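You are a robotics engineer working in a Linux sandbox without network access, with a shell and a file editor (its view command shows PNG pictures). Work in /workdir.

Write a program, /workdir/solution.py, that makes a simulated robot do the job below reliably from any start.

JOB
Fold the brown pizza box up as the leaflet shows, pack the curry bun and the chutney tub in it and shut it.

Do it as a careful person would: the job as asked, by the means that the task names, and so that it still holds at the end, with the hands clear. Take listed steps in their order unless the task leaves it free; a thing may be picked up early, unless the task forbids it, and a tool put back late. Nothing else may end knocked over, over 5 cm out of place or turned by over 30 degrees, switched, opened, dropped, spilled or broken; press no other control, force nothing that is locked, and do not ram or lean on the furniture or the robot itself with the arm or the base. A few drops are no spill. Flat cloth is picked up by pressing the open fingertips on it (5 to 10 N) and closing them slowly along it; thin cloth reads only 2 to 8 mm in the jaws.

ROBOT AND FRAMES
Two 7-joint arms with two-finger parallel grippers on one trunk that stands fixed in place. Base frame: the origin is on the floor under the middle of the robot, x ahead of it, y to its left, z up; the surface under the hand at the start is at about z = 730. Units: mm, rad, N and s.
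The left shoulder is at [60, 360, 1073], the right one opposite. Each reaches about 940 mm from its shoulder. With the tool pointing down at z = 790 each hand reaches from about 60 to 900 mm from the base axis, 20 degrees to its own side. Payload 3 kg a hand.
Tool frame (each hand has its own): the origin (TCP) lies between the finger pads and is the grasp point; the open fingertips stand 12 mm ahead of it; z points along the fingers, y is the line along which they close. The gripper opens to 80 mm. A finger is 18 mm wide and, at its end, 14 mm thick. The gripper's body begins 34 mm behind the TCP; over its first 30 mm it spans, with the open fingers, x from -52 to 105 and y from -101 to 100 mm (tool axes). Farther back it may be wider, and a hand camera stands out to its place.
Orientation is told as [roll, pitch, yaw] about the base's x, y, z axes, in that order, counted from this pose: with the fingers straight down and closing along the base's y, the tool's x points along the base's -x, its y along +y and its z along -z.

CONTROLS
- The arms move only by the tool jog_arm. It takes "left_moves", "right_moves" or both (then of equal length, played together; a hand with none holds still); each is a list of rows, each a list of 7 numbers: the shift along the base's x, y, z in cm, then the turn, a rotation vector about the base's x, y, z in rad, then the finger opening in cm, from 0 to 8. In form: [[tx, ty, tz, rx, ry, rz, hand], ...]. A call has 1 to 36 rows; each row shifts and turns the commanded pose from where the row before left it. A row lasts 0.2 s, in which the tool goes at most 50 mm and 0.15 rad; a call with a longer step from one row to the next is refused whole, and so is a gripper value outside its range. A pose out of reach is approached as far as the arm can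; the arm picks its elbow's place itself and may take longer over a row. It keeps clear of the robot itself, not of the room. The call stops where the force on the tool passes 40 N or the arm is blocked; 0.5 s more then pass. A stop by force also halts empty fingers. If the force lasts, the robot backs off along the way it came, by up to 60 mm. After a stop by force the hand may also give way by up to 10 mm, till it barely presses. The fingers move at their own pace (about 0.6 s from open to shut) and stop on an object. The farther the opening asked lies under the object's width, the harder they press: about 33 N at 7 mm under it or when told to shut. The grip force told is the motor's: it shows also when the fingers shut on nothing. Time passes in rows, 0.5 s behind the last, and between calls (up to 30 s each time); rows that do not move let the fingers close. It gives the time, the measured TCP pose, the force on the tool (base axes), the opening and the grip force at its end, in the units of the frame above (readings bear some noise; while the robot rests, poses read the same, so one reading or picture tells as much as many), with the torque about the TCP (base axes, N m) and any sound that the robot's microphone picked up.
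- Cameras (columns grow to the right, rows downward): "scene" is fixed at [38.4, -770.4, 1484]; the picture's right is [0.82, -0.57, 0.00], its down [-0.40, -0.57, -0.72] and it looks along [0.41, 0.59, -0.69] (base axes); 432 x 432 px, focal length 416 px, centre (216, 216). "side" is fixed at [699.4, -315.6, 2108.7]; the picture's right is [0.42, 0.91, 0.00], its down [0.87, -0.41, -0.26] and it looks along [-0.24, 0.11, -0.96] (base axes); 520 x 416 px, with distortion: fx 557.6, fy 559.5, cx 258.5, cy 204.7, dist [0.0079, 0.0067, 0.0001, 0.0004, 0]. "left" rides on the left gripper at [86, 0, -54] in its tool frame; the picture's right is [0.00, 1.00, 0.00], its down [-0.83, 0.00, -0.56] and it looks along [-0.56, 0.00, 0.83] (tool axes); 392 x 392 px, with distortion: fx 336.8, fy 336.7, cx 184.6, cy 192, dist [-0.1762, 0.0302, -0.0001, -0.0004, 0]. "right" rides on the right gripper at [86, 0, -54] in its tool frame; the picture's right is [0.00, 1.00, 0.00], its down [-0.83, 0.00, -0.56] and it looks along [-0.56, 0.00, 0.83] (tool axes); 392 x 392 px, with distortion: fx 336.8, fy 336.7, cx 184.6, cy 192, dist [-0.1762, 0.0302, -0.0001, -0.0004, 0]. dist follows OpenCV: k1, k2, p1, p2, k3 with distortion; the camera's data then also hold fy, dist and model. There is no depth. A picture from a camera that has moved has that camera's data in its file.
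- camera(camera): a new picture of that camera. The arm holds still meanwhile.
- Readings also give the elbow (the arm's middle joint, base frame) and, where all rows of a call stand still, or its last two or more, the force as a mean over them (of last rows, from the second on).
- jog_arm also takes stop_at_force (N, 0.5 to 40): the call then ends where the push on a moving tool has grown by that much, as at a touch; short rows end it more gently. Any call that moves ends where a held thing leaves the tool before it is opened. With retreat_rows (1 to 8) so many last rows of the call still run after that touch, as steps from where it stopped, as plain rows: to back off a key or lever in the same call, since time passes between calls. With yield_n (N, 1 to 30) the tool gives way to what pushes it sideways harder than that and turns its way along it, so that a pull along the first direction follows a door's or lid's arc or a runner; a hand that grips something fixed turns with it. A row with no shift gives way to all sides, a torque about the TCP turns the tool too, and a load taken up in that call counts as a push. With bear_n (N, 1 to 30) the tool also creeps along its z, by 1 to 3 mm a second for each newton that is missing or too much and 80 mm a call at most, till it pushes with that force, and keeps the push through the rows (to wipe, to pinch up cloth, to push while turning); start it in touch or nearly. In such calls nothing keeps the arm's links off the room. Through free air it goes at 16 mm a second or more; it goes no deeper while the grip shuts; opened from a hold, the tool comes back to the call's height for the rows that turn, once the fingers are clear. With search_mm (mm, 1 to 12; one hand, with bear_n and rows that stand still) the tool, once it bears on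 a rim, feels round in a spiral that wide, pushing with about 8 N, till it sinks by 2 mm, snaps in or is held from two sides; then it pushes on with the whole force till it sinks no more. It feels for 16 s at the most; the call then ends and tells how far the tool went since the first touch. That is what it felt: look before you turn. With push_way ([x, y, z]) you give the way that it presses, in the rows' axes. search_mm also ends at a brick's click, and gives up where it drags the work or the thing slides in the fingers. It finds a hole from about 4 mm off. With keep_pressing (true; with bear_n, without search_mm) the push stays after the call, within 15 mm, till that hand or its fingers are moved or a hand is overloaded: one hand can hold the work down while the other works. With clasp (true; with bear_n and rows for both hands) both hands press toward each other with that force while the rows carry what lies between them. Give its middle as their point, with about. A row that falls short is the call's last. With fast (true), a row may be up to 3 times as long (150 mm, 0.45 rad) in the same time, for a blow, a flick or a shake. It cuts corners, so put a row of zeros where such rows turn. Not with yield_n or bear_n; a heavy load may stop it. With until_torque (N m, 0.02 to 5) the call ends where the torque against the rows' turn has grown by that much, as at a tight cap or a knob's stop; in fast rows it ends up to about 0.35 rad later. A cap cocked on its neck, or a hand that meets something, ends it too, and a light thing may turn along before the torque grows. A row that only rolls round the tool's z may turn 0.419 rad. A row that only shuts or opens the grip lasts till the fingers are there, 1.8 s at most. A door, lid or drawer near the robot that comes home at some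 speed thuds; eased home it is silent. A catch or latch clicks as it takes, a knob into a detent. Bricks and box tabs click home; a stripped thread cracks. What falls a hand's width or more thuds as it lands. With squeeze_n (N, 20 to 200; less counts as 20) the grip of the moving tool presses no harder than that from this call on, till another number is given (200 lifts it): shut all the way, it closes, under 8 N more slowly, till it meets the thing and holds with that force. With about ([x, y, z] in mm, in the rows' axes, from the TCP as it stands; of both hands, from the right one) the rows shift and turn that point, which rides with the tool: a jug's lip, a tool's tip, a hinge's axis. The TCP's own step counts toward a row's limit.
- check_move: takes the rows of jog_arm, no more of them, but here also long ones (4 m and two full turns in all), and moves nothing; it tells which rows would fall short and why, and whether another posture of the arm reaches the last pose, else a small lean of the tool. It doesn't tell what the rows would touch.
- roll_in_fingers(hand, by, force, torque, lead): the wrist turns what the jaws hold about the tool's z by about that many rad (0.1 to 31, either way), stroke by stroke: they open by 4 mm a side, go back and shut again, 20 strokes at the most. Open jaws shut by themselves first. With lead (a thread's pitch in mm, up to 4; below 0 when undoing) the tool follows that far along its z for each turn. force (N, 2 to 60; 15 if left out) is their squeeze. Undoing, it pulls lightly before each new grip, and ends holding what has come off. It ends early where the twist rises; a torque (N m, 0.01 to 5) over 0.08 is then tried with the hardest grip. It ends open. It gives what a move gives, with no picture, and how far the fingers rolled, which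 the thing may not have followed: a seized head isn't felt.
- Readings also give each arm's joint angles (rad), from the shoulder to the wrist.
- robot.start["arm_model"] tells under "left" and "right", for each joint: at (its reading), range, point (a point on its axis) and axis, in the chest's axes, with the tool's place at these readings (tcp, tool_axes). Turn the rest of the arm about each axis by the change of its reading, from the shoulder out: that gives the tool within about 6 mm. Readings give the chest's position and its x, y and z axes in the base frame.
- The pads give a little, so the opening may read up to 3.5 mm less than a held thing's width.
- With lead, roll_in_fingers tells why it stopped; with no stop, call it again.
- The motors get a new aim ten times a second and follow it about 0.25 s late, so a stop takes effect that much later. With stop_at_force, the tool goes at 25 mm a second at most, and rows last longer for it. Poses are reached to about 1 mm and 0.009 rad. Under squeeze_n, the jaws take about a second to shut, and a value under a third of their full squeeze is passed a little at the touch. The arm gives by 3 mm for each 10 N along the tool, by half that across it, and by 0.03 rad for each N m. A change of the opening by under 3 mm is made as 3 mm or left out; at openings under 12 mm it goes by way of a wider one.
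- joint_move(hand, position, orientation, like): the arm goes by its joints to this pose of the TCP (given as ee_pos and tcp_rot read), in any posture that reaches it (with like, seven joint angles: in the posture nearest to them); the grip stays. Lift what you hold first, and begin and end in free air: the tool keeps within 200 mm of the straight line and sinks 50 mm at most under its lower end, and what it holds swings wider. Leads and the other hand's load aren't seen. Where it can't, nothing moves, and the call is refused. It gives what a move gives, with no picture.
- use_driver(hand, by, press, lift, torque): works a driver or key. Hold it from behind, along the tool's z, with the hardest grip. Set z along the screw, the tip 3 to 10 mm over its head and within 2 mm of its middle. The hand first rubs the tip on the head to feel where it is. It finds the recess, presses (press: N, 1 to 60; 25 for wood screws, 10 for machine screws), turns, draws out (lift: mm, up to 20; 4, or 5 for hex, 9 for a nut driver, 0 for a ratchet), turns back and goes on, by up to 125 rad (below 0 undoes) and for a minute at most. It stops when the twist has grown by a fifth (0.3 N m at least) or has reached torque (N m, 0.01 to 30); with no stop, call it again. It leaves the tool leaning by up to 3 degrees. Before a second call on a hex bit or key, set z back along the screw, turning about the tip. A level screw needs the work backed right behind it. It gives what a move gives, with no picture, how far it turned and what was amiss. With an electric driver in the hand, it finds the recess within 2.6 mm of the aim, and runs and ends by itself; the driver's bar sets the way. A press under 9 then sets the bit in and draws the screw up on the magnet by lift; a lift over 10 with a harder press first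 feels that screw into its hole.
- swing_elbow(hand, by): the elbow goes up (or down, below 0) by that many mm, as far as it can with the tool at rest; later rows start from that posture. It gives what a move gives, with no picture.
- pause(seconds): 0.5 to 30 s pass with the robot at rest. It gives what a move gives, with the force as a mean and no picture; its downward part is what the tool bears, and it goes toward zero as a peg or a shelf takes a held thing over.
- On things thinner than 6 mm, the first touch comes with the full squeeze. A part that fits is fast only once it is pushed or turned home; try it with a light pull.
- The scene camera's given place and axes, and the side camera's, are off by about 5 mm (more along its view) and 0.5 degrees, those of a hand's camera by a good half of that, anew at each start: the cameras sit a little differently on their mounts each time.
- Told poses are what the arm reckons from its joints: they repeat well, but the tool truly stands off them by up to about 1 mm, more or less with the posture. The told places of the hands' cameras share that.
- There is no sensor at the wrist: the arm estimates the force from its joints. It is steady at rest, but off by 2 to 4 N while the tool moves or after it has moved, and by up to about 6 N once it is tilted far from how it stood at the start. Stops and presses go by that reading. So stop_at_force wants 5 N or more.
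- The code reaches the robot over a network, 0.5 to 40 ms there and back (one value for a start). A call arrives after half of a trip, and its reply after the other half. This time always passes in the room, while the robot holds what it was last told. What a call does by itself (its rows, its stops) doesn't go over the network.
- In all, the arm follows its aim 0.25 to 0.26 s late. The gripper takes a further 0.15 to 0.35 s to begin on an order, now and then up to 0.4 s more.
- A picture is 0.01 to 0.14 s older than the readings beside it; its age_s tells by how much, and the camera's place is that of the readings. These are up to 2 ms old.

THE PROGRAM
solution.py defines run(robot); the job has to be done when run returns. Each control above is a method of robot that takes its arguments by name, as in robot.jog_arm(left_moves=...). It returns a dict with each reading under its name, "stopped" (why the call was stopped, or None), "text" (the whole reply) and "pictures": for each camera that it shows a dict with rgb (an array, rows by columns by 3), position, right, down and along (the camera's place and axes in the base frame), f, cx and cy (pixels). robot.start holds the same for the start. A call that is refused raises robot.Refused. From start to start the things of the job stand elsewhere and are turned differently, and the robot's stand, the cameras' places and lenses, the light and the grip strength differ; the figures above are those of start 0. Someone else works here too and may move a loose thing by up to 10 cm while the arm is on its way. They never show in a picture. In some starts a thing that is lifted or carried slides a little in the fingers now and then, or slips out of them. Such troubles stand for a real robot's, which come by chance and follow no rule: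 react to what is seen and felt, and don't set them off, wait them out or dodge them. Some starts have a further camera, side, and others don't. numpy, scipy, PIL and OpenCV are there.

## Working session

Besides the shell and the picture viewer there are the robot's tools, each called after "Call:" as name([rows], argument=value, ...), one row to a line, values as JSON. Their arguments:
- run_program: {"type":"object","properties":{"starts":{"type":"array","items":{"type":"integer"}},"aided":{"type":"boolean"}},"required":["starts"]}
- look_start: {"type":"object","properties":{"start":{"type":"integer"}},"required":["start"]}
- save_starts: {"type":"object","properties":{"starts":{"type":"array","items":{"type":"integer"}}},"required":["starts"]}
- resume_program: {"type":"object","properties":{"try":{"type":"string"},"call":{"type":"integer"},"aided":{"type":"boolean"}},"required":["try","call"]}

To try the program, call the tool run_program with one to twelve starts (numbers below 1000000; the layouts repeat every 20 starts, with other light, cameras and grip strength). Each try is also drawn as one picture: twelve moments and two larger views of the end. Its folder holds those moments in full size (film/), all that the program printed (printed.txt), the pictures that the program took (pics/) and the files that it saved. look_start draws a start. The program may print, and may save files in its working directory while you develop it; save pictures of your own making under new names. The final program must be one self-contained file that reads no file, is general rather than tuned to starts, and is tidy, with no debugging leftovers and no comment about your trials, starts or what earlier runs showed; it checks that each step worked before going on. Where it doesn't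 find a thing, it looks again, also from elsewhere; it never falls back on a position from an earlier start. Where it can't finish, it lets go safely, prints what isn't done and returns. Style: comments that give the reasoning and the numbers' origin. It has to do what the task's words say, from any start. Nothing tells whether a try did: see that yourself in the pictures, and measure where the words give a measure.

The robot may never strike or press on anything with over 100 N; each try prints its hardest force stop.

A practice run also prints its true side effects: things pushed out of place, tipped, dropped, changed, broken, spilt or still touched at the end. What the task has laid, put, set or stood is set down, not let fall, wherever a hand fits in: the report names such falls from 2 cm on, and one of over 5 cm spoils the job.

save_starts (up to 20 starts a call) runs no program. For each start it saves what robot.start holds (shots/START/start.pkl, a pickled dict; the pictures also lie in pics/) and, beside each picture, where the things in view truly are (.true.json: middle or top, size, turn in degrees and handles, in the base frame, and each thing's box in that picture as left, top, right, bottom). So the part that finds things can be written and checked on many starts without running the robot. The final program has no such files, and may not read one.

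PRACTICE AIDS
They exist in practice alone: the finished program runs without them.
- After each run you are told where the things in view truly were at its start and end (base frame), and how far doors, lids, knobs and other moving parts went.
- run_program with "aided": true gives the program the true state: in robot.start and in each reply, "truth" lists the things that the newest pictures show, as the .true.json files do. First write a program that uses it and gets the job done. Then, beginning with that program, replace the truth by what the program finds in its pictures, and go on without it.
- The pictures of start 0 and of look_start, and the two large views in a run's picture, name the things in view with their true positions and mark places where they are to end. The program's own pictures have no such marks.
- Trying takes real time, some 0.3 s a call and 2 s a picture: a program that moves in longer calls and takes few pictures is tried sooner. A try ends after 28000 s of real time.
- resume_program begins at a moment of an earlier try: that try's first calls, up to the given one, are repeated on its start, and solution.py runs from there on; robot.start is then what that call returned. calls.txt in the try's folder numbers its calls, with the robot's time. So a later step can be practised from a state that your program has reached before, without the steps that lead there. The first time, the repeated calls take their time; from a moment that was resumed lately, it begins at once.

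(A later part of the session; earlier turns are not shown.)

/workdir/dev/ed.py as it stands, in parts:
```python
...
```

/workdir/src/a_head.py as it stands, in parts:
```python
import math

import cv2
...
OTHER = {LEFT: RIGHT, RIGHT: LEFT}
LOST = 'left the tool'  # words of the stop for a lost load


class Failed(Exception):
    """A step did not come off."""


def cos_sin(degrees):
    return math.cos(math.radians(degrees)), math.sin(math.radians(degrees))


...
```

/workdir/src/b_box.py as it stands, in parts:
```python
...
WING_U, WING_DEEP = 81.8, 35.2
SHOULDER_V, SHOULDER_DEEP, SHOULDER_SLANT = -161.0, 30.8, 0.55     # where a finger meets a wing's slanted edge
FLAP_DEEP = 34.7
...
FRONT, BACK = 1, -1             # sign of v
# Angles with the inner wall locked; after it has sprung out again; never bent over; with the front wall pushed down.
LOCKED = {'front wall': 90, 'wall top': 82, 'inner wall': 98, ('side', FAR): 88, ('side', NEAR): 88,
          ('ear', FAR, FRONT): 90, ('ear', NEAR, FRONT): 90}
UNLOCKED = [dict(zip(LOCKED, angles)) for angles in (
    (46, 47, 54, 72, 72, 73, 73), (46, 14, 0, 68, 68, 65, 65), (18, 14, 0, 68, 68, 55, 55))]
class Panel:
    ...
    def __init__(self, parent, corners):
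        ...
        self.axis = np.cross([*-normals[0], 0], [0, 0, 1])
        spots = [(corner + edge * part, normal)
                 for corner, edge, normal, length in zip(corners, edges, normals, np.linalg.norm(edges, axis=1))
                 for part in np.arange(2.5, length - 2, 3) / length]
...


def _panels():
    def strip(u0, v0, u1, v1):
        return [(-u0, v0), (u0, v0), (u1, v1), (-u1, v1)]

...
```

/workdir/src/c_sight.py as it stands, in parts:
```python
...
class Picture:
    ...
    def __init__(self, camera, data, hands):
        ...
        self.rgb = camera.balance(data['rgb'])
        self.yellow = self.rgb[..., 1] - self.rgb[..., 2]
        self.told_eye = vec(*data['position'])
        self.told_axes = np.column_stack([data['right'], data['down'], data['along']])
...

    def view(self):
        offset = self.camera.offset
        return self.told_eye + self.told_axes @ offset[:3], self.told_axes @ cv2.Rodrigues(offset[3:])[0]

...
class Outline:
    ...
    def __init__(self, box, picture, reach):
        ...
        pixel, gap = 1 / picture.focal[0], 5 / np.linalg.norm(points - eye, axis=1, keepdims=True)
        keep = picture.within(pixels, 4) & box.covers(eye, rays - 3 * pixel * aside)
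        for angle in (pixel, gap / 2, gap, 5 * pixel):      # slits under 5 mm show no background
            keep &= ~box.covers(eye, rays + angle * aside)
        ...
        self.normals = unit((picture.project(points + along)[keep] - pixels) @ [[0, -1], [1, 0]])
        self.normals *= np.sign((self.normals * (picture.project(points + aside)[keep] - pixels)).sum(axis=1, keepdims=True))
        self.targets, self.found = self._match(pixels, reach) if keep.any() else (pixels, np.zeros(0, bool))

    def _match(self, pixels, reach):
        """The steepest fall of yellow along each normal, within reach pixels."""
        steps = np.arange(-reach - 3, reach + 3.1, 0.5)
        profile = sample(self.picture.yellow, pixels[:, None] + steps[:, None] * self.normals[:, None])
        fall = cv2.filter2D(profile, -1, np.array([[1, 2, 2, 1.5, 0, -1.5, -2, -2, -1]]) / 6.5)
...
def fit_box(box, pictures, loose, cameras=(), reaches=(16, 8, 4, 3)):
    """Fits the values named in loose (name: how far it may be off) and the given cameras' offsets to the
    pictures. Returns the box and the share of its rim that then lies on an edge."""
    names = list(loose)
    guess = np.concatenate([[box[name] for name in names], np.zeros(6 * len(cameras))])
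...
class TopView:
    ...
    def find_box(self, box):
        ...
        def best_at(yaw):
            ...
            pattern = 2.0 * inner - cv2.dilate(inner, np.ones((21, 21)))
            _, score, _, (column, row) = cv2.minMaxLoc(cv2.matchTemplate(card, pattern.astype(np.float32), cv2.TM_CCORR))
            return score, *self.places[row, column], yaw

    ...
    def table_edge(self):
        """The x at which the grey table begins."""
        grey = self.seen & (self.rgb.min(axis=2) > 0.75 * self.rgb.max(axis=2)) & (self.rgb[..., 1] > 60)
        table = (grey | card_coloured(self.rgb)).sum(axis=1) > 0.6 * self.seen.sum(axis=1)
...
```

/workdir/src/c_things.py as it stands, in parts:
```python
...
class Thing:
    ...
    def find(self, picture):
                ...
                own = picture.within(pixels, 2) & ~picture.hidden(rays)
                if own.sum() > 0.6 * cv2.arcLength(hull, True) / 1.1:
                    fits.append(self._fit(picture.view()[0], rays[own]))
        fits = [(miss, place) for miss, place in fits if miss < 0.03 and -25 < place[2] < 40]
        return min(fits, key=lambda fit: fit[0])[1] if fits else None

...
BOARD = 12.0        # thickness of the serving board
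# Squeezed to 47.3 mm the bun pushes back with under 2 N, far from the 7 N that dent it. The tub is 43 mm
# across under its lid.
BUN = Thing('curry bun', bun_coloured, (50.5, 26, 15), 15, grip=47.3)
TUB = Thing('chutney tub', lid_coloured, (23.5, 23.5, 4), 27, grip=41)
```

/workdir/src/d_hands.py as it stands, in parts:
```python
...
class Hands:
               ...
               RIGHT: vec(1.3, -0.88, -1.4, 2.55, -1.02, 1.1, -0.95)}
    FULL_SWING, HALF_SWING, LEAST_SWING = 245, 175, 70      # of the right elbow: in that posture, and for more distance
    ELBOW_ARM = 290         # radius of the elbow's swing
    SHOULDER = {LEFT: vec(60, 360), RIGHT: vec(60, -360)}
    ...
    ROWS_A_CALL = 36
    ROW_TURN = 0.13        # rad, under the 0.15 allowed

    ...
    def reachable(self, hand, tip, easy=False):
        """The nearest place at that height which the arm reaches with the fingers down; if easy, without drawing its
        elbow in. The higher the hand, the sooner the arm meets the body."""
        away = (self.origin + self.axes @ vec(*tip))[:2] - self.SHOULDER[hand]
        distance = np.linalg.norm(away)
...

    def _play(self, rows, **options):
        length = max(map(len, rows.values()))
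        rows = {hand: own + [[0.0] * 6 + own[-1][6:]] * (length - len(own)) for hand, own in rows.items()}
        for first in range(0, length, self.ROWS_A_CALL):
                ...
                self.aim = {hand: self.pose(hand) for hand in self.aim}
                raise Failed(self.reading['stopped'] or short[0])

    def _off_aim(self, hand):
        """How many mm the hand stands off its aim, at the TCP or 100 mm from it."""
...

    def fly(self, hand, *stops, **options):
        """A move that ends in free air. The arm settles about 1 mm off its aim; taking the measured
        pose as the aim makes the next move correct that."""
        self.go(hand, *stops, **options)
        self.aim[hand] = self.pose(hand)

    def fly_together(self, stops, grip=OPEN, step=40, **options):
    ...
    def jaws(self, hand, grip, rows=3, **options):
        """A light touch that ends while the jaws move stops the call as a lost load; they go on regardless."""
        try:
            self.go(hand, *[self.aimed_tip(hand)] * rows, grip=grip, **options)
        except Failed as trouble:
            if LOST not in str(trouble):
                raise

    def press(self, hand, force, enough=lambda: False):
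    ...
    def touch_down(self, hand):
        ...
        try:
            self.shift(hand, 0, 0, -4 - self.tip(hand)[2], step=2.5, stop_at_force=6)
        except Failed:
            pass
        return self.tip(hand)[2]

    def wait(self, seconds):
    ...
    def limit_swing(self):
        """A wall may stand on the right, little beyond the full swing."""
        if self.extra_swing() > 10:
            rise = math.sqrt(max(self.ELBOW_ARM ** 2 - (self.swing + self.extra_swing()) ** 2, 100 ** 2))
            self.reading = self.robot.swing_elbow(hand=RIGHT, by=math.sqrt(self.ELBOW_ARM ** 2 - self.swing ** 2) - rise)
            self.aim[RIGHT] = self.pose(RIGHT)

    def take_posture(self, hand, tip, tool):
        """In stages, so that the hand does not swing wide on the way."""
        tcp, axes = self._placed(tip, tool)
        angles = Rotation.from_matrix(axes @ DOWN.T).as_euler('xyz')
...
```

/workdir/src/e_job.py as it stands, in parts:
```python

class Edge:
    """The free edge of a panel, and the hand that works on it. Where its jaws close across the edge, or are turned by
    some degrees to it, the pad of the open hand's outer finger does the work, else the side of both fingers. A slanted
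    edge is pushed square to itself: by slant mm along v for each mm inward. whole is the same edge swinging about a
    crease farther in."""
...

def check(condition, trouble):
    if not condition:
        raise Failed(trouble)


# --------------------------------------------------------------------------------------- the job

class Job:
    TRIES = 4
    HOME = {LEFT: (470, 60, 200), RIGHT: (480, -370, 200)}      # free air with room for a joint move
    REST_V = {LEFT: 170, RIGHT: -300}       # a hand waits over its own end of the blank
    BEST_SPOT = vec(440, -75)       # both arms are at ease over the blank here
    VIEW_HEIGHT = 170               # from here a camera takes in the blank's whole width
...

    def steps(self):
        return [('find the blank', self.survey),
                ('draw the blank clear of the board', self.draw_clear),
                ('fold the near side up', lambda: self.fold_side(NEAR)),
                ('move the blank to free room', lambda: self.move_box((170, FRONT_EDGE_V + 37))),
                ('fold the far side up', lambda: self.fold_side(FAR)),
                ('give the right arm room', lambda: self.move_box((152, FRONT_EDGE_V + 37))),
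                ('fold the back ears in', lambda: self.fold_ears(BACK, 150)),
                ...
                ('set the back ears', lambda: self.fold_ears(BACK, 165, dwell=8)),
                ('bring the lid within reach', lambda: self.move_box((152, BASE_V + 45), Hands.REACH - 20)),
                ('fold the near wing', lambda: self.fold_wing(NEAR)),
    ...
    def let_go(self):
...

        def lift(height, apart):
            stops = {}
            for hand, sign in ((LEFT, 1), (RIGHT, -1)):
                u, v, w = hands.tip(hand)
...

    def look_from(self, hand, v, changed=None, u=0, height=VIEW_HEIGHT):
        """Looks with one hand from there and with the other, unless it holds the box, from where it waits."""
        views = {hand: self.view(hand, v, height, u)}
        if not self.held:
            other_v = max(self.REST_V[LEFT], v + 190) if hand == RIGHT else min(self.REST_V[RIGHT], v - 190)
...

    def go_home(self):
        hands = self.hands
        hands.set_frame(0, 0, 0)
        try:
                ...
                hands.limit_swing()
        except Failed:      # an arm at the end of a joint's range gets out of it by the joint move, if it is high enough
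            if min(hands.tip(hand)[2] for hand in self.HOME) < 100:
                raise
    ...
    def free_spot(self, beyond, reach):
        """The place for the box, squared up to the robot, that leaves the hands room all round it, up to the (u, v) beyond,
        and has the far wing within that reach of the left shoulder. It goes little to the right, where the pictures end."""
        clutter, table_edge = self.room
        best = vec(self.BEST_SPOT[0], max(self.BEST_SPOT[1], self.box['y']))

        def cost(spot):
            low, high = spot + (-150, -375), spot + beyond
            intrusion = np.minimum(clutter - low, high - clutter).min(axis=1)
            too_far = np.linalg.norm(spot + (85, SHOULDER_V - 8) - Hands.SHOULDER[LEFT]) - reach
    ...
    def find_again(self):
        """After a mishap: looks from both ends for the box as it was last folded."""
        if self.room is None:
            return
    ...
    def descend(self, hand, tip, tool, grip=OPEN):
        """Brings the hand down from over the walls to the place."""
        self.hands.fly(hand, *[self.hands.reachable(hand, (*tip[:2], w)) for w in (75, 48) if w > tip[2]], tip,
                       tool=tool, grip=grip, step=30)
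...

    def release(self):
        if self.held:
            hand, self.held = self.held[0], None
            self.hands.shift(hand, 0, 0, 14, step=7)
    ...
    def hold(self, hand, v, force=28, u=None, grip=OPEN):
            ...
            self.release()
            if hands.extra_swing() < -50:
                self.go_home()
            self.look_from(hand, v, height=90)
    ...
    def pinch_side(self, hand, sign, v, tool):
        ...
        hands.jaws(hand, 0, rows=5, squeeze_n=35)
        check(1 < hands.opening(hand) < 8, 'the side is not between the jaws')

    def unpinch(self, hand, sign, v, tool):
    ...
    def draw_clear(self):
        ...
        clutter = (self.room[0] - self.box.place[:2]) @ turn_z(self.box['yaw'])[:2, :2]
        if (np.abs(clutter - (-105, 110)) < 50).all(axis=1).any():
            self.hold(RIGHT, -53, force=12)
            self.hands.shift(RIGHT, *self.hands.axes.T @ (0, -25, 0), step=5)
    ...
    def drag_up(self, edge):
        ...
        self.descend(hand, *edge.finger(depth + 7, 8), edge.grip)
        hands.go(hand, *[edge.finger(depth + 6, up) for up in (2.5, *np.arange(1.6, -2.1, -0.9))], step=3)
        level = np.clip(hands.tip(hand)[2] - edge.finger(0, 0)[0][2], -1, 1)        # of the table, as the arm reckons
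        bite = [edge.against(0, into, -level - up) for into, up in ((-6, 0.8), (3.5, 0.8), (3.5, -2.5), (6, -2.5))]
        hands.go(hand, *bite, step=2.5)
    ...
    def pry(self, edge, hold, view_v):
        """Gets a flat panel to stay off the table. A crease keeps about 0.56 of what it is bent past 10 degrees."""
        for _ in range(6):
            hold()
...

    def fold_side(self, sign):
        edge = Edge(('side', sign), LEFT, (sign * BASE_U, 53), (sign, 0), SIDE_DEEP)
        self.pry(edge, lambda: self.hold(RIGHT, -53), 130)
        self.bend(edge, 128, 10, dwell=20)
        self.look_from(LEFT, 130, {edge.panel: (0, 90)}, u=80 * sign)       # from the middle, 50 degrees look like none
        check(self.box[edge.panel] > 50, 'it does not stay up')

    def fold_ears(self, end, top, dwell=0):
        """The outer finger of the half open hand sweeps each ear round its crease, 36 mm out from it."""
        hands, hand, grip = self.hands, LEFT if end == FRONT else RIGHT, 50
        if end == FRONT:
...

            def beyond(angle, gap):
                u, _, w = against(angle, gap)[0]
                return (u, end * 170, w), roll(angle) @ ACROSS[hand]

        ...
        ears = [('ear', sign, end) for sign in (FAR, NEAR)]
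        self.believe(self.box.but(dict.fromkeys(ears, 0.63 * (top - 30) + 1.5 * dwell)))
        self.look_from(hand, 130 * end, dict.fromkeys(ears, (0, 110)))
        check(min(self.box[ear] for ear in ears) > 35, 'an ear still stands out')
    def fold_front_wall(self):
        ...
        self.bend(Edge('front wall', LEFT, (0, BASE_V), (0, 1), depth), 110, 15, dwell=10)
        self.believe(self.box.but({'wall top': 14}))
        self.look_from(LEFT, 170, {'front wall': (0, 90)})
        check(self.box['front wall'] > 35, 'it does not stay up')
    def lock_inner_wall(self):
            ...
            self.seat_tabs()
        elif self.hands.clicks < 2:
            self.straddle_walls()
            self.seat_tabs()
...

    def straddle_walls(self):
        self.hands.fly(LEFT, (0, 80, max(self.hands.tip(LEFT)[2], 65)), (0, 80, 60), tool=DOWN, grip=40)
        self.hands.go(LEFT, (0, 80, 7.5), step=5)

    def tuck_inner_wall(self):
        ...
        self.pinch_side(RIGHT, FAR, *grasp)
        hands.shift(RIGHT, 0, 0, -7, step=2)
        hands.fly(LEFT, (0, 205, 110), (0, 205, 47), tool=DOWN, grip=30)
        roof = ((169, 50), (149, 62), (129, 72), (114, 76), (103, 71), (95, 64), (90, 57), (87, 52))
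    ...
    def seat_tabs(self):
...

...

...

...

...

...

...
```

```bash
cd /workdir; cat > tmp/e2.py <<'EOF'
import sys; sys.path.insert(0, '/workdir/dev')
from ed import *
edit('src/a_head.py', [("LOST = 'left the tool'  # words of the stop for a lost load\n", ""),
 ('''    """A step did not come off."""
''', '''    """A step did not come off."""


class Lost(Failed):
    """A move was stopped for a lost load. Any light touch of both fingers that ends is told so."""
'''), ("import math\n", "import contextlib\nimport math\n")])
edit('src/c_things.py', [("""# Squeezed to 47.3 mm the bun pushes back with under 2 N, far from the 7 N that dent it. The tub is 43 mm
# across under its lid.
BUN = Thing('curry bun', bun_coloured, (50.5, 26, 15), 15, grip=47.3)""",
"""# Squeezed by 4 mm the bun pushes back with about 1.5 N: three times what carries it, and far from the 7 N that
# dent it. The tub is 43 mm across under its lid.
BUN = Thing('curry bun', bun_coloured, (50.5, 26, 15), 15, grip=47.7)""")])
edit('src/d_hands.py', [
("""                raise Failed(self.reading['stopped'] or short[0])

    def _off_aim""", """                trouble = self.reading['stopped'] or short[0]
                raise (Lost if 'left the tool' in trouble else Failed)(trouble)

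    def _off_aim"""),
('''    def fly(self, hand, *stops, **options):
        """A move that ends in free air. The arm settles about 1 mm off its aim; taking the measured
        pose as the aim makes the next move correct that."""
        self.go(hand, *stops, **options)
        self.aim[hand] = self.pose(hand)
''', '''    def fly(self, hand, *stops, loaded=False, **options):
        """A move in free air, which can be made over again after a false alarm. The arm settles about 1 mm off its
        aim; taking the measured pose as the aim makes the next move correct that."""
        for _ in range(4):
            arrived = False
            with contextlib.suppress(Lost):
                self.go(hand, *stops, **options)
                self.aim[hand], arrived = self.pose(hand), True
            check(not loaded or self.holds(hand), 'it has slipped out of the jaws')
            if arrived:
                return
        raise Failed('the move is stopped again and again')
'''),
('''        """A light touch that ends while the jaws move stops the call as a lost load; they go on regardless."""
        try:
            self.go(hand, *[self.aimed_tip(hand)] * rows, grip=grip, **options)
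        except Failed as trouble:
            if LOST not in str(trouble):
                raise
''', '''        """The jaws go on to their opening even where the call is stopped for a lost load."""
        with contextlib.suppress(Lost):
            self.go(hand, *[self.aimed_tip(hand)] * rows, grip=grip, **options)
        self.grip[hand] = grip

    def holds(self, hand):
        """Empty jaws read under 0.3 N. The reading is noisy, so a low one is taken again."""
        for _ in range(4):
            if self.grip_force(hand) > 0.5:
                return True
            self.wait(0.5)
        return False
'''),
('''        try:
            self.shift(hand, 0, 0, -4 - self.tip(hand)[2], step=2.5, stop_at_force=6)
        except Failed:
            pass
''', '''        with contextlib.suppress(Failed):
            self.shift(hand, 0, 0, -4 - self.tip(hand)[2], step=2.5, stop_at_force=6)
''')])
edit('src/d_hands.py', [("        self.grip[hand] = grip\n\n    def holds", "\n    def holds")])
edit('src/e_job.py', [('''def check(condition, trouble):
    if not condition:
        raise Failed(trouble)


''', ''),
("""            check(hands.opening(LEFT) < 13, 'the two walls do not come together')      # three layers are 9 mm
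""", """            if hands.opening(LEFT) > 13:        # three layers are 9 mm; the tabs may jam on the base before that
                hands.jaws(LEFT, hands.opening(LEFT) + 6)
                continue
"""),
("if self.holds():        # a wall", "if hands.holds(LEFT):       # a wall"),
("""            if self.holds():
                self.bring(source""", """            if hands.holds(LEFT):
                self.bring(source""")])
edit('src/a_head.py', [('''def cos_sin(degrees):''', '''def check(condition, trouble):
    if not condition:
        raise Failed(trouble)


def cos_sin(degrees):''')])
between('src/e_job.py', "        for width in (thing.grip, thing.grip - 3.2):", "    def pack(self, thing):", '''        hands.jaws(LEFT, thing.grip)
        for _ in range(4):      # jaws that take a soft thing for a rigid one press on for a moment, then come back
            hands.wait(1)
            if hands.opening(LEFT) > thing.grip - 1:
                break
        check(hands.holds(LEFT), 'the jaws close on nothing')
        return foot

    def bring(self, frame, spot, tool, over_foot):
        """Lifts what the hand holds well over the walls and sets its foot down on the spot."""
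        hands, height = self.hands, WALL_TOP + 20 + over_foot
        hands.fly(LEFT, (*hands.tip(LEFT)[:2], height), step=10, loaded=True)
        hands.set_frame(*frame)
        hands.fly(LEFT, (*spot[:2], height), tool=tool, step=20, loaded=True)
        hands.fly(LEFT, vec(*spot) + (0, 0, over_foot + 5), step=10, loaded=True)
        hands.fly(LEFT, vec(*spot) + (0, 0, over_foot), step=2)

''')
EOF
python3 tmp/e2.py; grep -n "LOST\|self.holds\|self.carry" src/*.py; ./mk run=096_start57 after=fold_the_front_wall until=lock
```

```text
src/d_hands.py:116:            check(not loaded or self.holds(hand), 'it has slipped out of the jaws')
resume 096_start57 call 163
```

Call:
resume_program(try="096_start57", call=163, aided=true)

```text
start 57: the program ran to its end; ended at 344 s after 33 calls; force stops 0; side effects: none; picture: runs/099_start57/film.png
truly, at the start (base frame, mm): brown pizza box middle [453.0, -222.0, 731.0], turned -169.0 degrees; curry bun middle [526.0, 108.0, 757.0], turned 145.0 degrees; brown pizza box inside top [453.0, -223.0, 733.0], turned -169.0 degrees; chutney tub middle [590.0, 198.0, 756.0], turned 145.0 degrees; serving board middle [549.0, 141.0, 736.0], turned 145.0 degrees; pizza box leaflet middle [752.0, -274.0, 863.0], turned -82.0 degrees; brown pizza box left back ear middle [580.0, -312.0, 731.0], turned to 0.0 degrees (shut 90.0, open 0.0); brown pizza box left side middle [559.0, -202.0, 731.0], turned to 0.0 degrees (shut 90.0, open 0.0); brown pizza box back wall middle [474.0, -333.0, 731.0], turned to -0.0 degrees (shut 90.0, open 0.0); brown pizza box left lid wing middle [592.0, -424.0, 731.0], turned to 0.0 degrees (shut 90.0, open 0.0); brown pizza box left front ear middle [537.0, -88.0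, 731.0], turned to -0.0 degrees (shut 90.0, open 0.0); brown pizza box lid middle [494.0, -439.0, 731.0], turned to 0.0 degrees (shut 90.0, open 0.0); brown pizza box front wall middle [432.0, -111.0, 731.0], turned to -0.0 degrees (shut 90.0, open 0.0); brown pizza box right back ear middle [368.0, -353.0, 731.0], turned to 0.0 degrees (shut 90.0, open 0.0); brown pizza box right side middle [347.0, -242.0, 731.0], turned to 0.0 degrees (shut 90.0, open 0.0); brown pizza box wall top middle [427.0, -86.0, 731.0], turned to -0.0 degrees (shut 90.0, open 0.0)
truly, at the end (base frame, mm): brown pizza box middle [442.0, -210.0, 732.0], turned -179.0 degrees; curry bun middle [526.0, 108.0, 757.0], turned 145.0 degrees; brown pizza box inside top [442.0, -212.0, 733.0], turned -179.0 degrees; chutney tub middle [590.0, 198.0, 756.0], turned 145.0 degrees; brown pizza box wall top middle [441.0, -122.0, 775.0], turned to 79.7 degrees (shut 90.0, open 0.0); brown pizza box right back ear middle [380.0, -306.0, 754.0], turned to 74.3 degrees (shut 90.0, open 0.0); brown pizza box left back ear middle [507.0, -304.0, 754.0], turned to 73.8 degrees (shut 90.0, open 0.0); brown pizza box front wall middle [441.0, -118.0, 753.0], turned to 89.4 degrees (shut 90.0, open 0.0); brown pizza box inner wall middle [441.0, -126.0, 755.0], turned to 99.2 degrees (shut 90.0, open 0.0); brown pizza box back wall middle [444.0, -324.0, 732.0], turned to -0.1 degrees (shut 90.0, open 0.0); brown pizza box right front ear middle [381.0, -123.0, 754.0], turned to 89.5 degrees (shut 90.0, open 0.0); brown pizza box left front ear middle [501.0, -121.0, 754.0], turned to 89.5 degrees (shut 90.0, open 0.0); brown pizza box lid middle [445.0, -432.0, 731.0], turned to 0.1 degrees (shut 90.0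, open 0.0); brown pizza box right side middle [355.0, -212.0, 753.0], turned to 88.6 degrees (shut 90.0, open 0.0); brown pizza box left side middle [529.0, -209.0, 753.0], turned to 88.6 degrees (shut 90.0, open 0.0); brown pizza box right lid wing middle [347.0, -436.0, 732.0], turned to 0.0 degrees (shut 90.0, open 0.0)
truly, parts that move: brown pizza box left back ear turns from 90 (shut) to 0 (open) degrees: 0 at the start, 0 to 150.7 on the way, 73.8 at the end; brown pizza box left side turns from 90 (shut) to 0 (open) degrees: 0 at the start, 0 to 116.5 on the way, 88.6 at the end; brown pizza box back wall turns from 90 (shut) to 0 (open) degrees: -0 at the start, -0.4 to 0.5 on the way, -0.1 at the end; brown pizza box left lid wing turns from 90 (shut) to 0 (open) degrees: 0 at the start, 0 to 0 on the way, 0 at the end; brown pizza box left front ear turns from 90 (shut) to 0 (open) degrees: -0 at the start, -0 to 124.4 on the way, 89.5 at the end; brown pizza box lid turns from 90 (shut) to 0 (open) degrees: 0 at the start, -0.5 to 0.1 on the way, 0.1 at the end; brown pizza box front wall turns from 90 (shut) to 0 (open) degrees: -0 at the start, -0.1 to 97.7 on the way, 89.4 at the end; brown pizza box right back ear turns from 90 (shut) to 0 (open) degrees: 0 at the start, 0 to 148.6 on the way, 74.3 at the end
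Not done: set the back ears; bring the lid within reach; fold the near wing; fold the far wing; fold the flap; raise back wall and lid; pack the curry bun; pack the chutney tub; shut the box
```

```bash
cd /workdir; ./lg 099_start57 . 200 | tail -22
```

```text
[175] pinch_side R(-90.5 -64.6 14.5) F(-0 2 0)
[176] pinch_side R(-86.3 -65.8 8.4) F(0 2 -1)
[177] pinch_side R(-86.5 -65.5 8.4) F(-2 2 -0) g2.8/23.4N Rs=90 Rfe=90 wt=66 box<440 -211 732 1/0>
[178] tuck_inner_wall L(0.6 78.0 9.5) F(0 -2 2) g30.4/1.2N wt=98 iw=56
[179] unpinch R(-86.5 -65.2 8.3) F(-1 2 -1) iw=52 box<441 -205 731 1/0>
[180] unpinch R(-69.4 -65.4 51.6) F(-2 1 -0)
[181] tuck_inner_wall R(-0.0 -150.5 89.8) F(-1 1 -1)
[182] seat_tabs L(1.1 85.6 7.6) F(-1 1 0) g9.0/21.3N wt=71 iw=109 box<441 -210 732 1/0>
[183] seat_tabs L(1.2 85.5 7.7) F(-1 1 0) g9.0/20.6N
[184] press L(1.5 85.0 6.5) F(-3 6 17) g9.0/21.5N
[185] press L(1.6 84.9 5.7) F(-5 9 23) g9.2/21.6N wt=77 iw=103
[186] press L(1.8 84.4 3.7) F(-4 6 25) g9.2/21.1N wt=80 iw=100 | heard: click, click
[187] seat_tabs L(1.8 84.1 3.9) F(-0 -1 0) g9.2/21.2N
[188] seat_tabs L(2.4 84.9 3.7) F(-0 -0 1)
[189] wait
[190] wait
[191] wait
[192] wait
[193] seat_tabs L(0.8 85.2 64.7) F(-1 1 -0)
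[194] look_from L(0.4 169.7 171.0) F(-0 1 1) R(0.0 -129.5 171.0) F(-0 -0 -1)
    fit 0.89 1.8s err(1.0 1.0 0.0) Ls 87/89 Rs 85/89 Lbe 90/74 fw 90/89
real time 121 s
```

```bash
cd /workdir; cat > tmp/e2.py <<'EOF'
import sys; sys.path.insert(0, '/workdir/dev')
from ed import *
edit('src/a_head.py', [("import contextlib\n", '''"""Folds the pizza box from its flat blank, packs the curry bun and the chutney tub in it and shuts it.

Seeing: the blank is modelled as hinged panels. Its place and the angle of each crease are fitted to the outline of
the card in the hand cameras' pictures, before a hand comes down on it and after each fold.

Folding: one hand presses the card onto the table while a finger of the other takes a panel up by its cut edge, gets
under it and bends it well past square, since a crease springs back. The tray is made first: sides, ears, front wall,
inner wall. Wings and flap are creased next, because they can only be held against the table while the lid still lies
flat. Then the back wall goes up, the food goes in, and the lid comes down with wings and flap inside the walls.

Each step checks its result. One that fails lets go, looks for the box anew and is tried again.

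Units are mm, N and degrees. The sizes of box and food are measured ones; waypoints follow from them and from the
fingers' size, with a few mm of clearance. Forces stay under the 40 N at which the robot stops a move.
"""
import contextlib
''')])
edit('src/b_box.py', [
("SHOULDER_V, SHOULDER_DEEP, SHOULDER_SLANT = -161.0, 30.8, 0.55     # where a finger meets a wing's slanted edge",
 "SHOULDER_V, SHOULDER_DEEP, SHOULDER_SLANT = -161.0, 30.8, 0.55      # where a finger meets a wing's slanted edge"),
("""# Angles with the inner wall locked; after it has sprung out again; never bent over; with the front wall pushed down.
LOCKED =""", """# Angles of the tray's creases with the inner wall locked.
LOCKED ="""),
("""UNLOCKED = [dict""", """# The same if locking fails: the inner wall has sprung out again; it was never bent over; the front wall lies low.
UNLOCKED = [dict"""),
("""        spots = [(corner + edge * part, normal)
""", """        spots = [(corner + edge * part, normal)     # one each 3 mm round the rim
"""),
("""def _panels():
""", '''def _panels():
    """The blank's pieces by name, each after its parent."""
''')])
edit('src/c_sight.py', [
("""        self.normals *= np.sign((self.normals * (picture.project(points + aside)[keep] - pixels)).sum(axis=1, keepdims=True))
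""", """        off_card = picture.project(points + aside)[keep] - pixels
        self.normals *= np.sign((self.normals * off_card).sum(axis=1, keepdims=True))
"""),
("""        keep = picture.within(pixels, 4) & box.covers(eye, rays - 3 * pixel * aside)
""", """        keep = picture.within(pixels, 4) & box.covers(eye, rays - 3 * pixel * aside)        # not seen edge on
"""),
("""    def _match(self, pixels, reach):
        \"\"\"The steepest fall of yellow along each normal, within reach pixels.\"\"\"
""", """    def _match(self, pixels, reach):
        \"\"\"The steepest fall of yellow along each normal, within reach pixels and the nearer the better. It counts
        where it has card behind it and stands out from the grain.\"\"\"
"""),
("""            _, score, _, (column, row) = cv2.minMaxLoc(cv2.matchTemplate(card, pattern.astype(np.float32), cv2.TM_CCORR))
""", """            scores = cv2.matchTemplate(card, pattern.astype(np.float32), cv2.TM_CCORR)
            _, score, _, (column, row) = cv2.minMaxLoc(scores)
"""),
("""        \"\"\"The x at which the grey table begins.\"\"\"
""", """        \"\"\"The x from which on the grey table, or card, fills most of the width for 60 mm.\"\"\"
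"""),
("""        self.yellow = self.rgb[..., 1] - self.rgb[..., 2]
""", """        self.yellow = self.rgb[..., 1] - self.rgb[..., 2]       # near zero on the table, in light and shade
"""),
("""    def view(self):
""", """    def view(self):
        \"\"\"The camera's true place and axes.\"\"\"
"""),
("""    pictures. Returns the box and the share of its rim that then lies on an edge.\"\"\"
""", """    pictures, matching edges ever closer by. Returns the box and the share of its rim that then lies on an edge:
    most of it where the fit is right.\"\"\"
""")])
edit('src/c_things.py', [
("""        fits = [(miss, place) for miss, place in fits if miss < 0.03 and -25 < place[2] < 40]
""", """        # The outline has to be met within 3 % of the size, by a thing that stands about at the table's height.
        fits = [(miss, place) for miss, place in fits if miss < 0.03 and -25 < place[2] < 40]
"""),
("""                if own.sum() > 0.6 * cv2.arcLength(hull, True) / 1.1:
""", """                if own.sum() > 0.6 * cv2.arcLength(hull, True) / 1.1:       # points of a contour lie 1.1 pixels apart
""")])
edit('src/d_hands.py', [
("    ROW_TURN = 0.13        # rad", "    ROW_TURN = 0.13         # rad"),
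("    FULL_SWING, HALF_SWING, LEAST_SWING = 245, 175, 70      # of the right elbow: in that posture, and for more distance\n",
 "    # How far the right elbow swings out: in that posture, and less once the hands work farther apart.\n    FULL_SWING, HALF_SWING, LEAST_SWING = 245, 175, 70\n"),
("""        \"\"\"The nearest place at that height which the arm reaches with the fingers down; if easy, without drawing its
        elbow in. The higher the hand, the sooner the arm meets the body.\"\"\"
""", """        \"\"\"The nearest place at that height which the arm reaches with the fingers down; if easy, without drawing its
        elbow in. The higher the hand, the sooner the arm meets the body: the limits are measured with check_move.\"\"\"
"""),
("""    def _play(self, rows, **options):
""", """    def _play(self, rows, **options):
        \"\"\"Runs each hand's rows. Fails where the robot stops them, or ends over 6 mm short for want of reach.\"\"\"
"""),
("""            self.reading = self.robot.swing_elbow(hand=RIGHT, by=math.sqrt(self.ELBOW_ARM ** 2 - self.swing ** 2) - rise)
""", """            wanted_rise = math.sqrt(self.ELBOW_ARM ** 2 - self.swing ** 2)
            self.reading = self.robot.swing_elbow(hand=RIGHT, by=wanted_rise - rise)
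"""),
("""        \"\"\"A wall may stand on the right, little beyond the full swing.\"\"\"
""", """        \"\"\"Lifts the right elbow back to its swing: the cameras do not see what stands in the room on that side.\"\"\"
"""),
("""        \"\"\"In stages, so that the hand does not swing wide on the way.\"\"\"
""", """        \"\"\"In stages of 0.6 rad a joint at most, so that the hand does not swing wide on the way.\"\"\"
""")])

edit('src/e_job.py', [
("""

class Edge:
""", """

# --------------------------------------------------------------------------------------- the job

class Edge:
"""),
("""# --------------------------------------------------------------------------------------- the job

class Job:
    TRIES = 4
""", """class Job:
    \"\"\"The steps of the job. Unless a step sets another frame, places are (u, v, w) in the box frame.\"\"\"

    TRIES = 4
"""),
("""    def steps(self):
        return [""", """    def steps(self):
        # Room that the hands need, as (u, v) from the middle of the base: 40 mm beyond the flat far side while a finger
        # pries that up, less once it stands; and in front 37 mm beyond the flat inner wall, or 45 beyond the tray.
        for_blank, for_walls, for_tray = (170, FRONT_EDGE_V + 37), (152, FRONT_EDGE_V + 37), (152, BASE_V + 45)
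        return ["""),
("self.move_box((170, FRONT_EDGE_V + 37))", "self.move_box(for_blank)"),
("self.move_box((152, FRONT_EDGE_V + 37))", "self.move_box(for_walls)"),
("self.move_box((152, BASE_V + 45), Hands.REACH - 20)", "self.move_box(for_tray, Hands.REACH - 20)"),
("""        def lift(height, apart):
""", """        def lift(height, apart):
            \"\"\"Each hand also goes up to that far toward its own end, 200 mm from the middle.\"\"\"
"""),
("""    def look_from(self, hand, v, changed=None, u=0, height=VIEW_HEIGHT):
        \"\"\"Looks with one hand from there and with the other, unless it holds the box, from where it waits.\"\"\"
""", """    def look_from(self, hand, v, changed=None, u=0, height=VIEW_HEIGHT):
        \"\"\"Looks with one hand from there and with the other, unless it holds the box, from where it waits, at least
        190 mm away.\"\"\"
"""),
("""    def go_home(self):
""", """    def go_home(self):
        \"\"\"Takes both arms up into their working posture.\"\"\"
"""),
("""        except Failed:      # an arm at the end of a joint's range gets out of it by the joint move, if it is high enough
""", """        except Failed:      # an arm at the end of a joint's range gets out by the joint move, if it is high enough
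"""),
("""        \"\"\"The place for the box, squared up to the robot, that leaves the hands room all round it, up to the (u, v) beyond,
        and has the far wing within that reach of the left shoulder. It goes little to the right, where the pictures end.\"\"\"
""", """        \"\"\"The place for the box, squared up to the robot, that leaves the hands room all round it, up to the (u, v)
        beyond, and has the far wing within that reach of the left shoulder. The whole base stays on the table, and
        it goes little to the right, where the pictures end.\"\"\"
"""),
("""            low, high = spot + (-150, -375), spot + beyond
""", """            low, high = spot + (-150, -375), spot + beyond      # a finger's room beside the near side and the flap
"""),
("""        \"\"\"After a mishap: looks from both ends for the box as it was last folded.\"\"\"
""", """        \"\"\"After a mishap: looks from both ends for the box as it was last folded. Someone may have moved it by 100 mm.\"\"\"
""".replace(" Someone may have moved it by 100 mm.", " It may lie 100 mm off.")),
("""        \"\"\"Brings the hand down from over the walls to the place.\"\"\"
""", """        \"\"\"Brings the hand down from over the walls to the place, by way of the heights where its reach changes.\"\"\"
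"""),
("""    def release(self):
""", """    def release(self):
        \"\"\"Lifts the hand that presses the box down.\"\"\"
"""),
("""            if hands.extra_swing() < -50:
""", """            if hands.extra_swing() < -50:       # with its elbow drawn in, the right arm is in the left one's way
"""),
("""        check(1 < hands.opening(hand) < 8, 'the side is not between the jaws')
""", """        check(CARD - 2 < hands.opening(hand) < CARD + 5, 'the side is not between the jaws')
"""),
("""            check(1 < hands.opening(RIGHT) < 8, 'the wing is not between the jaws')
""", """            check(CARD - 2 < hands.opening(RIGHT) < CARD + 5, 'the wing is not between the jaws')
"""),
("""        if (np.abs(clutter - (-105, 110)) < 50).all(axis=1).any():
""", """        if (np.abs(clutter - (-105, 110)) < 50).all(axis=1).any():      # round the near front ear
"""),
("""        hands.go(hand, *[edge.finger(depth + 6, up) for up in (2.5, *np.arange(1.6, -2.1, -0.9))], step=3)
        level = np.clip(hands.tip(hand)[2] - edge.finger(0, 0)[0][2], -1, 1)        # of the table, as the arm reckons
""", """        # The edge is only 3 mm high: the finger first feels for the table's level, as the arm reckons it.
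        hands.go(hand, *[edge.finger(depth + 6, up) for up in (2.5, *np.arange(1.6, -2.1, -0.9))], step=3)
        level = np.clip(hands.tip(hand)[2] - edge.finger(0, 0)[0][2], -1, 1)
"""),
("""        \"\"\"Gets a flat panel to stay off the table. A crease keeps about 0.56 of what it is bent past 10 degrees.\"\"\"
""", """        \"\"\"Gets a flat panel to stay off the table; from 6 degrees on a finger's corner finds its way under it. A crease
        keeps about 0.56 of what it is bent past 10 degrees.\"\"\"
"""),
("""    def fold_side(self, sign):
""", """    def fold_side(self, sign):
        \"\"\"Bent as far as the holding hand leaves room, a side stays up at about 70 degrees.\"\"\"
"""),
("""        self.look_from(LEFT, 130, {edge.panel: (0, 90)}, u=80 * sign)       # from the middle, 50 degrees look like none
""", """        self.look_from(LEFT, 130, {edge.panel: (0, 90)}, u=80 * sign)       # from the middle it is seen edge on
""".replace("from the middle it is seen edge on", "from the middle, its angle hardly shows")),
("""        \"\"\"The outer finger of the half open hand sweeps each ear round its crease, 36 mm out from it.\"\"\"
""", """        \"\"\"The outer finger of the half open hand sweeps each ear round its crease up to the angle top, 36 mm out from
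        the crease and at half the side's height. The side leans outward, and the ear's path with it.\"\"\"
"""),
("""            def beyond(angle, gap):
""", """            def beyond(angle, gap):
                \"\"\"The same, drawn back past the ear's tip.\"\"\"
"""),
("""        self.believe(self.box.but(dict.fromkeys(ears, 0.63 * (top - 30) + 1.5 * dwell)))
""", """        self.believe(self.box.but(dict.fromkeys(ears, 0.63 * (top - 30) + 1.5 * dwell)))        # what the crease keeps
"""),
("""        self.believe(self.box.but({'wall top': 14}))
""", """        self.believe(self.box.but({'wall top': 14}))        # left over from prying
"""),
("""        elif self.hands.clicks < 2:
""", """        elif self.hands.clicks < 2:     # one for each tab
"""),
("""    def straddle_walls(self):
""", """    def straddle_walls(self):
        \"\"\"Brings the left jaws down round the front wall and the inner wall.\"\"\"
"""),
("""        hands.shift(RIGHT, 0, 0, -7, step=2)
""", """        hands.shift(RIGHT, 0, 0, -7, step=2)        # presses the box onto the table with about 18 N
"""),
("""        roof = ((169, 50), (149, 62)""", """        # (v, w) along the arc of the inner wall's edge, as first the front wall rises and then its top bends over.
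        roof = ((169, 50), (149, 62)"""),
("""            for u in (0, -45, 45):
""", """            for u in (0, -45, 45):      # the middle, then over each tab
"""),
("""        hands.swing = Hands.LEAST_SWING
        self.hold(LEFT, 55, force=16)
        if self.box['back wall'] < 12:
            def by_wing(angle):
""", """        hands.swing = Hands.LEAST_SWING
        self.hold(LEFT, 55, force=16)
        if self.box['back wall'] < 12:      # too low for a finger to get behind it
            def by_wing(angle):
                \"\"\"The hand turns along with the lid, nearly.\"\"\"
"""),
("""        def behind(angle):
""", """        def behind(angle):
            \"\"\"Past upright, the back wall stands against the ears and the lid's own crease gives.\"\"\"
"""),
("""        hands.wait(30)
        hands.go(RIGHT, *map(behind, np.linspace(95, 35, 8)), behind(35) + (0, -40, 0), behind(35) + (0, -40, 60), step=25)
""", """        hands.wait(30)      # the crease sets
        clear = behind(35) + (0, -40, 0)
        hands.go(RIGHT, *map(behind, np.linspace(95, 35, 8)), clear, clear + (0, 0, 60), step=25)
"""),
("""            if seen is not None and np.linalg.norm(seen[:2] - place[:2]) < 15:
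""", """            if seen is not None and np.linalg.norm(seen[:2] - place[:2]) < 15:      # a far look is that uncertain
"""),
("""        hands.jaws(LEFT, 56, squeeze_n=20)
""", """        hands.jaws(LEFT, 56, squeeze_n=20)      # just short of either thing, so that the last step is a small one
"""),
("""        hands.jaws(LEFT, 62, rows=4)
""", """        hands.jaws(LEFT, 62, rows=4)        # wide open, a finger would meet the wall or the other thing
"""),
("""        hands.fly(LEFT, ((0, 170, 130), DOWN), ((0, 170, 130), ACROSS[RIGHT]),
""", """        # The left hand comes from the front, lying back by 60 degrees with its camera on top, out of the lid's sweep.
        hands.fly(LEFT, ((0, 170, 130), DOWN), ((0, 170, 130), ACROSS[RIGHT]),
"""),
("""            if self.box['back wall'] + self.box['lid'] > 172:
""", """            if self.box['back wall'] + self.box['lid'] > 172:       # 180 is level; a flap on the wall leaves 168
"""),
])
EOF
python3 tmp/e2.py; ./mk final; awk 'length > 120 {print FILENAME": "FNR": "length}' solution.py; python3 -m pyflakes solution.py 2>&1 | head; wc solution.py; grep -n "ACROSS\[RIGHT\]" solution.py
```

```text
python3.13: No module named pyflakes
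 1423  9688 76234 solution.py
1387:        hands.fly(LEFT, ((0, 170, 130), DOWN), ((0, 170, 130), ACROSS[RIGHT]),
1388:                  ((0, 125, 70), turn_x(-60) @ ACROSS[RIGHT]), grip=NARROW)
```

```bash
cd /workdir; cat > dev/unused.py <<'EOF'
import ast, collections, builtins
t = ast.parse(open('/workdir/solution.py').read())
load = collections.Counter(); store = set()
for n in ast.walk(t):
    if isinstance(n, ast.Name): (load.update([n.id]) if isinstance(n.ctx, ast.Load) else store.add(n.id))
    elif isinstance(n, ast.Attribute): (load.update([n.attr]) if isinstance(n.ctx, ast.Load) else store.add(n.attr))
    elif isinstance(n, (ast.FunctionDef, ast.ClassDef)): store.add(n.name)
    elif isinstance(n, ast.arg): store.add(n.arg)
    elif isinstance(n, ast.alias): store.add(n.asname or n.name)
    elif isinstance(n, ast.ExceptHandler) and n.name: store.add(n.name)
print('unused', sorted(s for s in store if not load[s]))
print('undefined', sorted({n.id for n in ast.walk(t) if isinstance(n, ast.Name) and n.id not in store and not hasattr(builtins, n.id)}))
EOF
python3 dev/unused.py; cp solution.py tmp/final_v1.py
```

```text
unused ['_', '__getitem__', '__init__', 'run']
undefined []
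```

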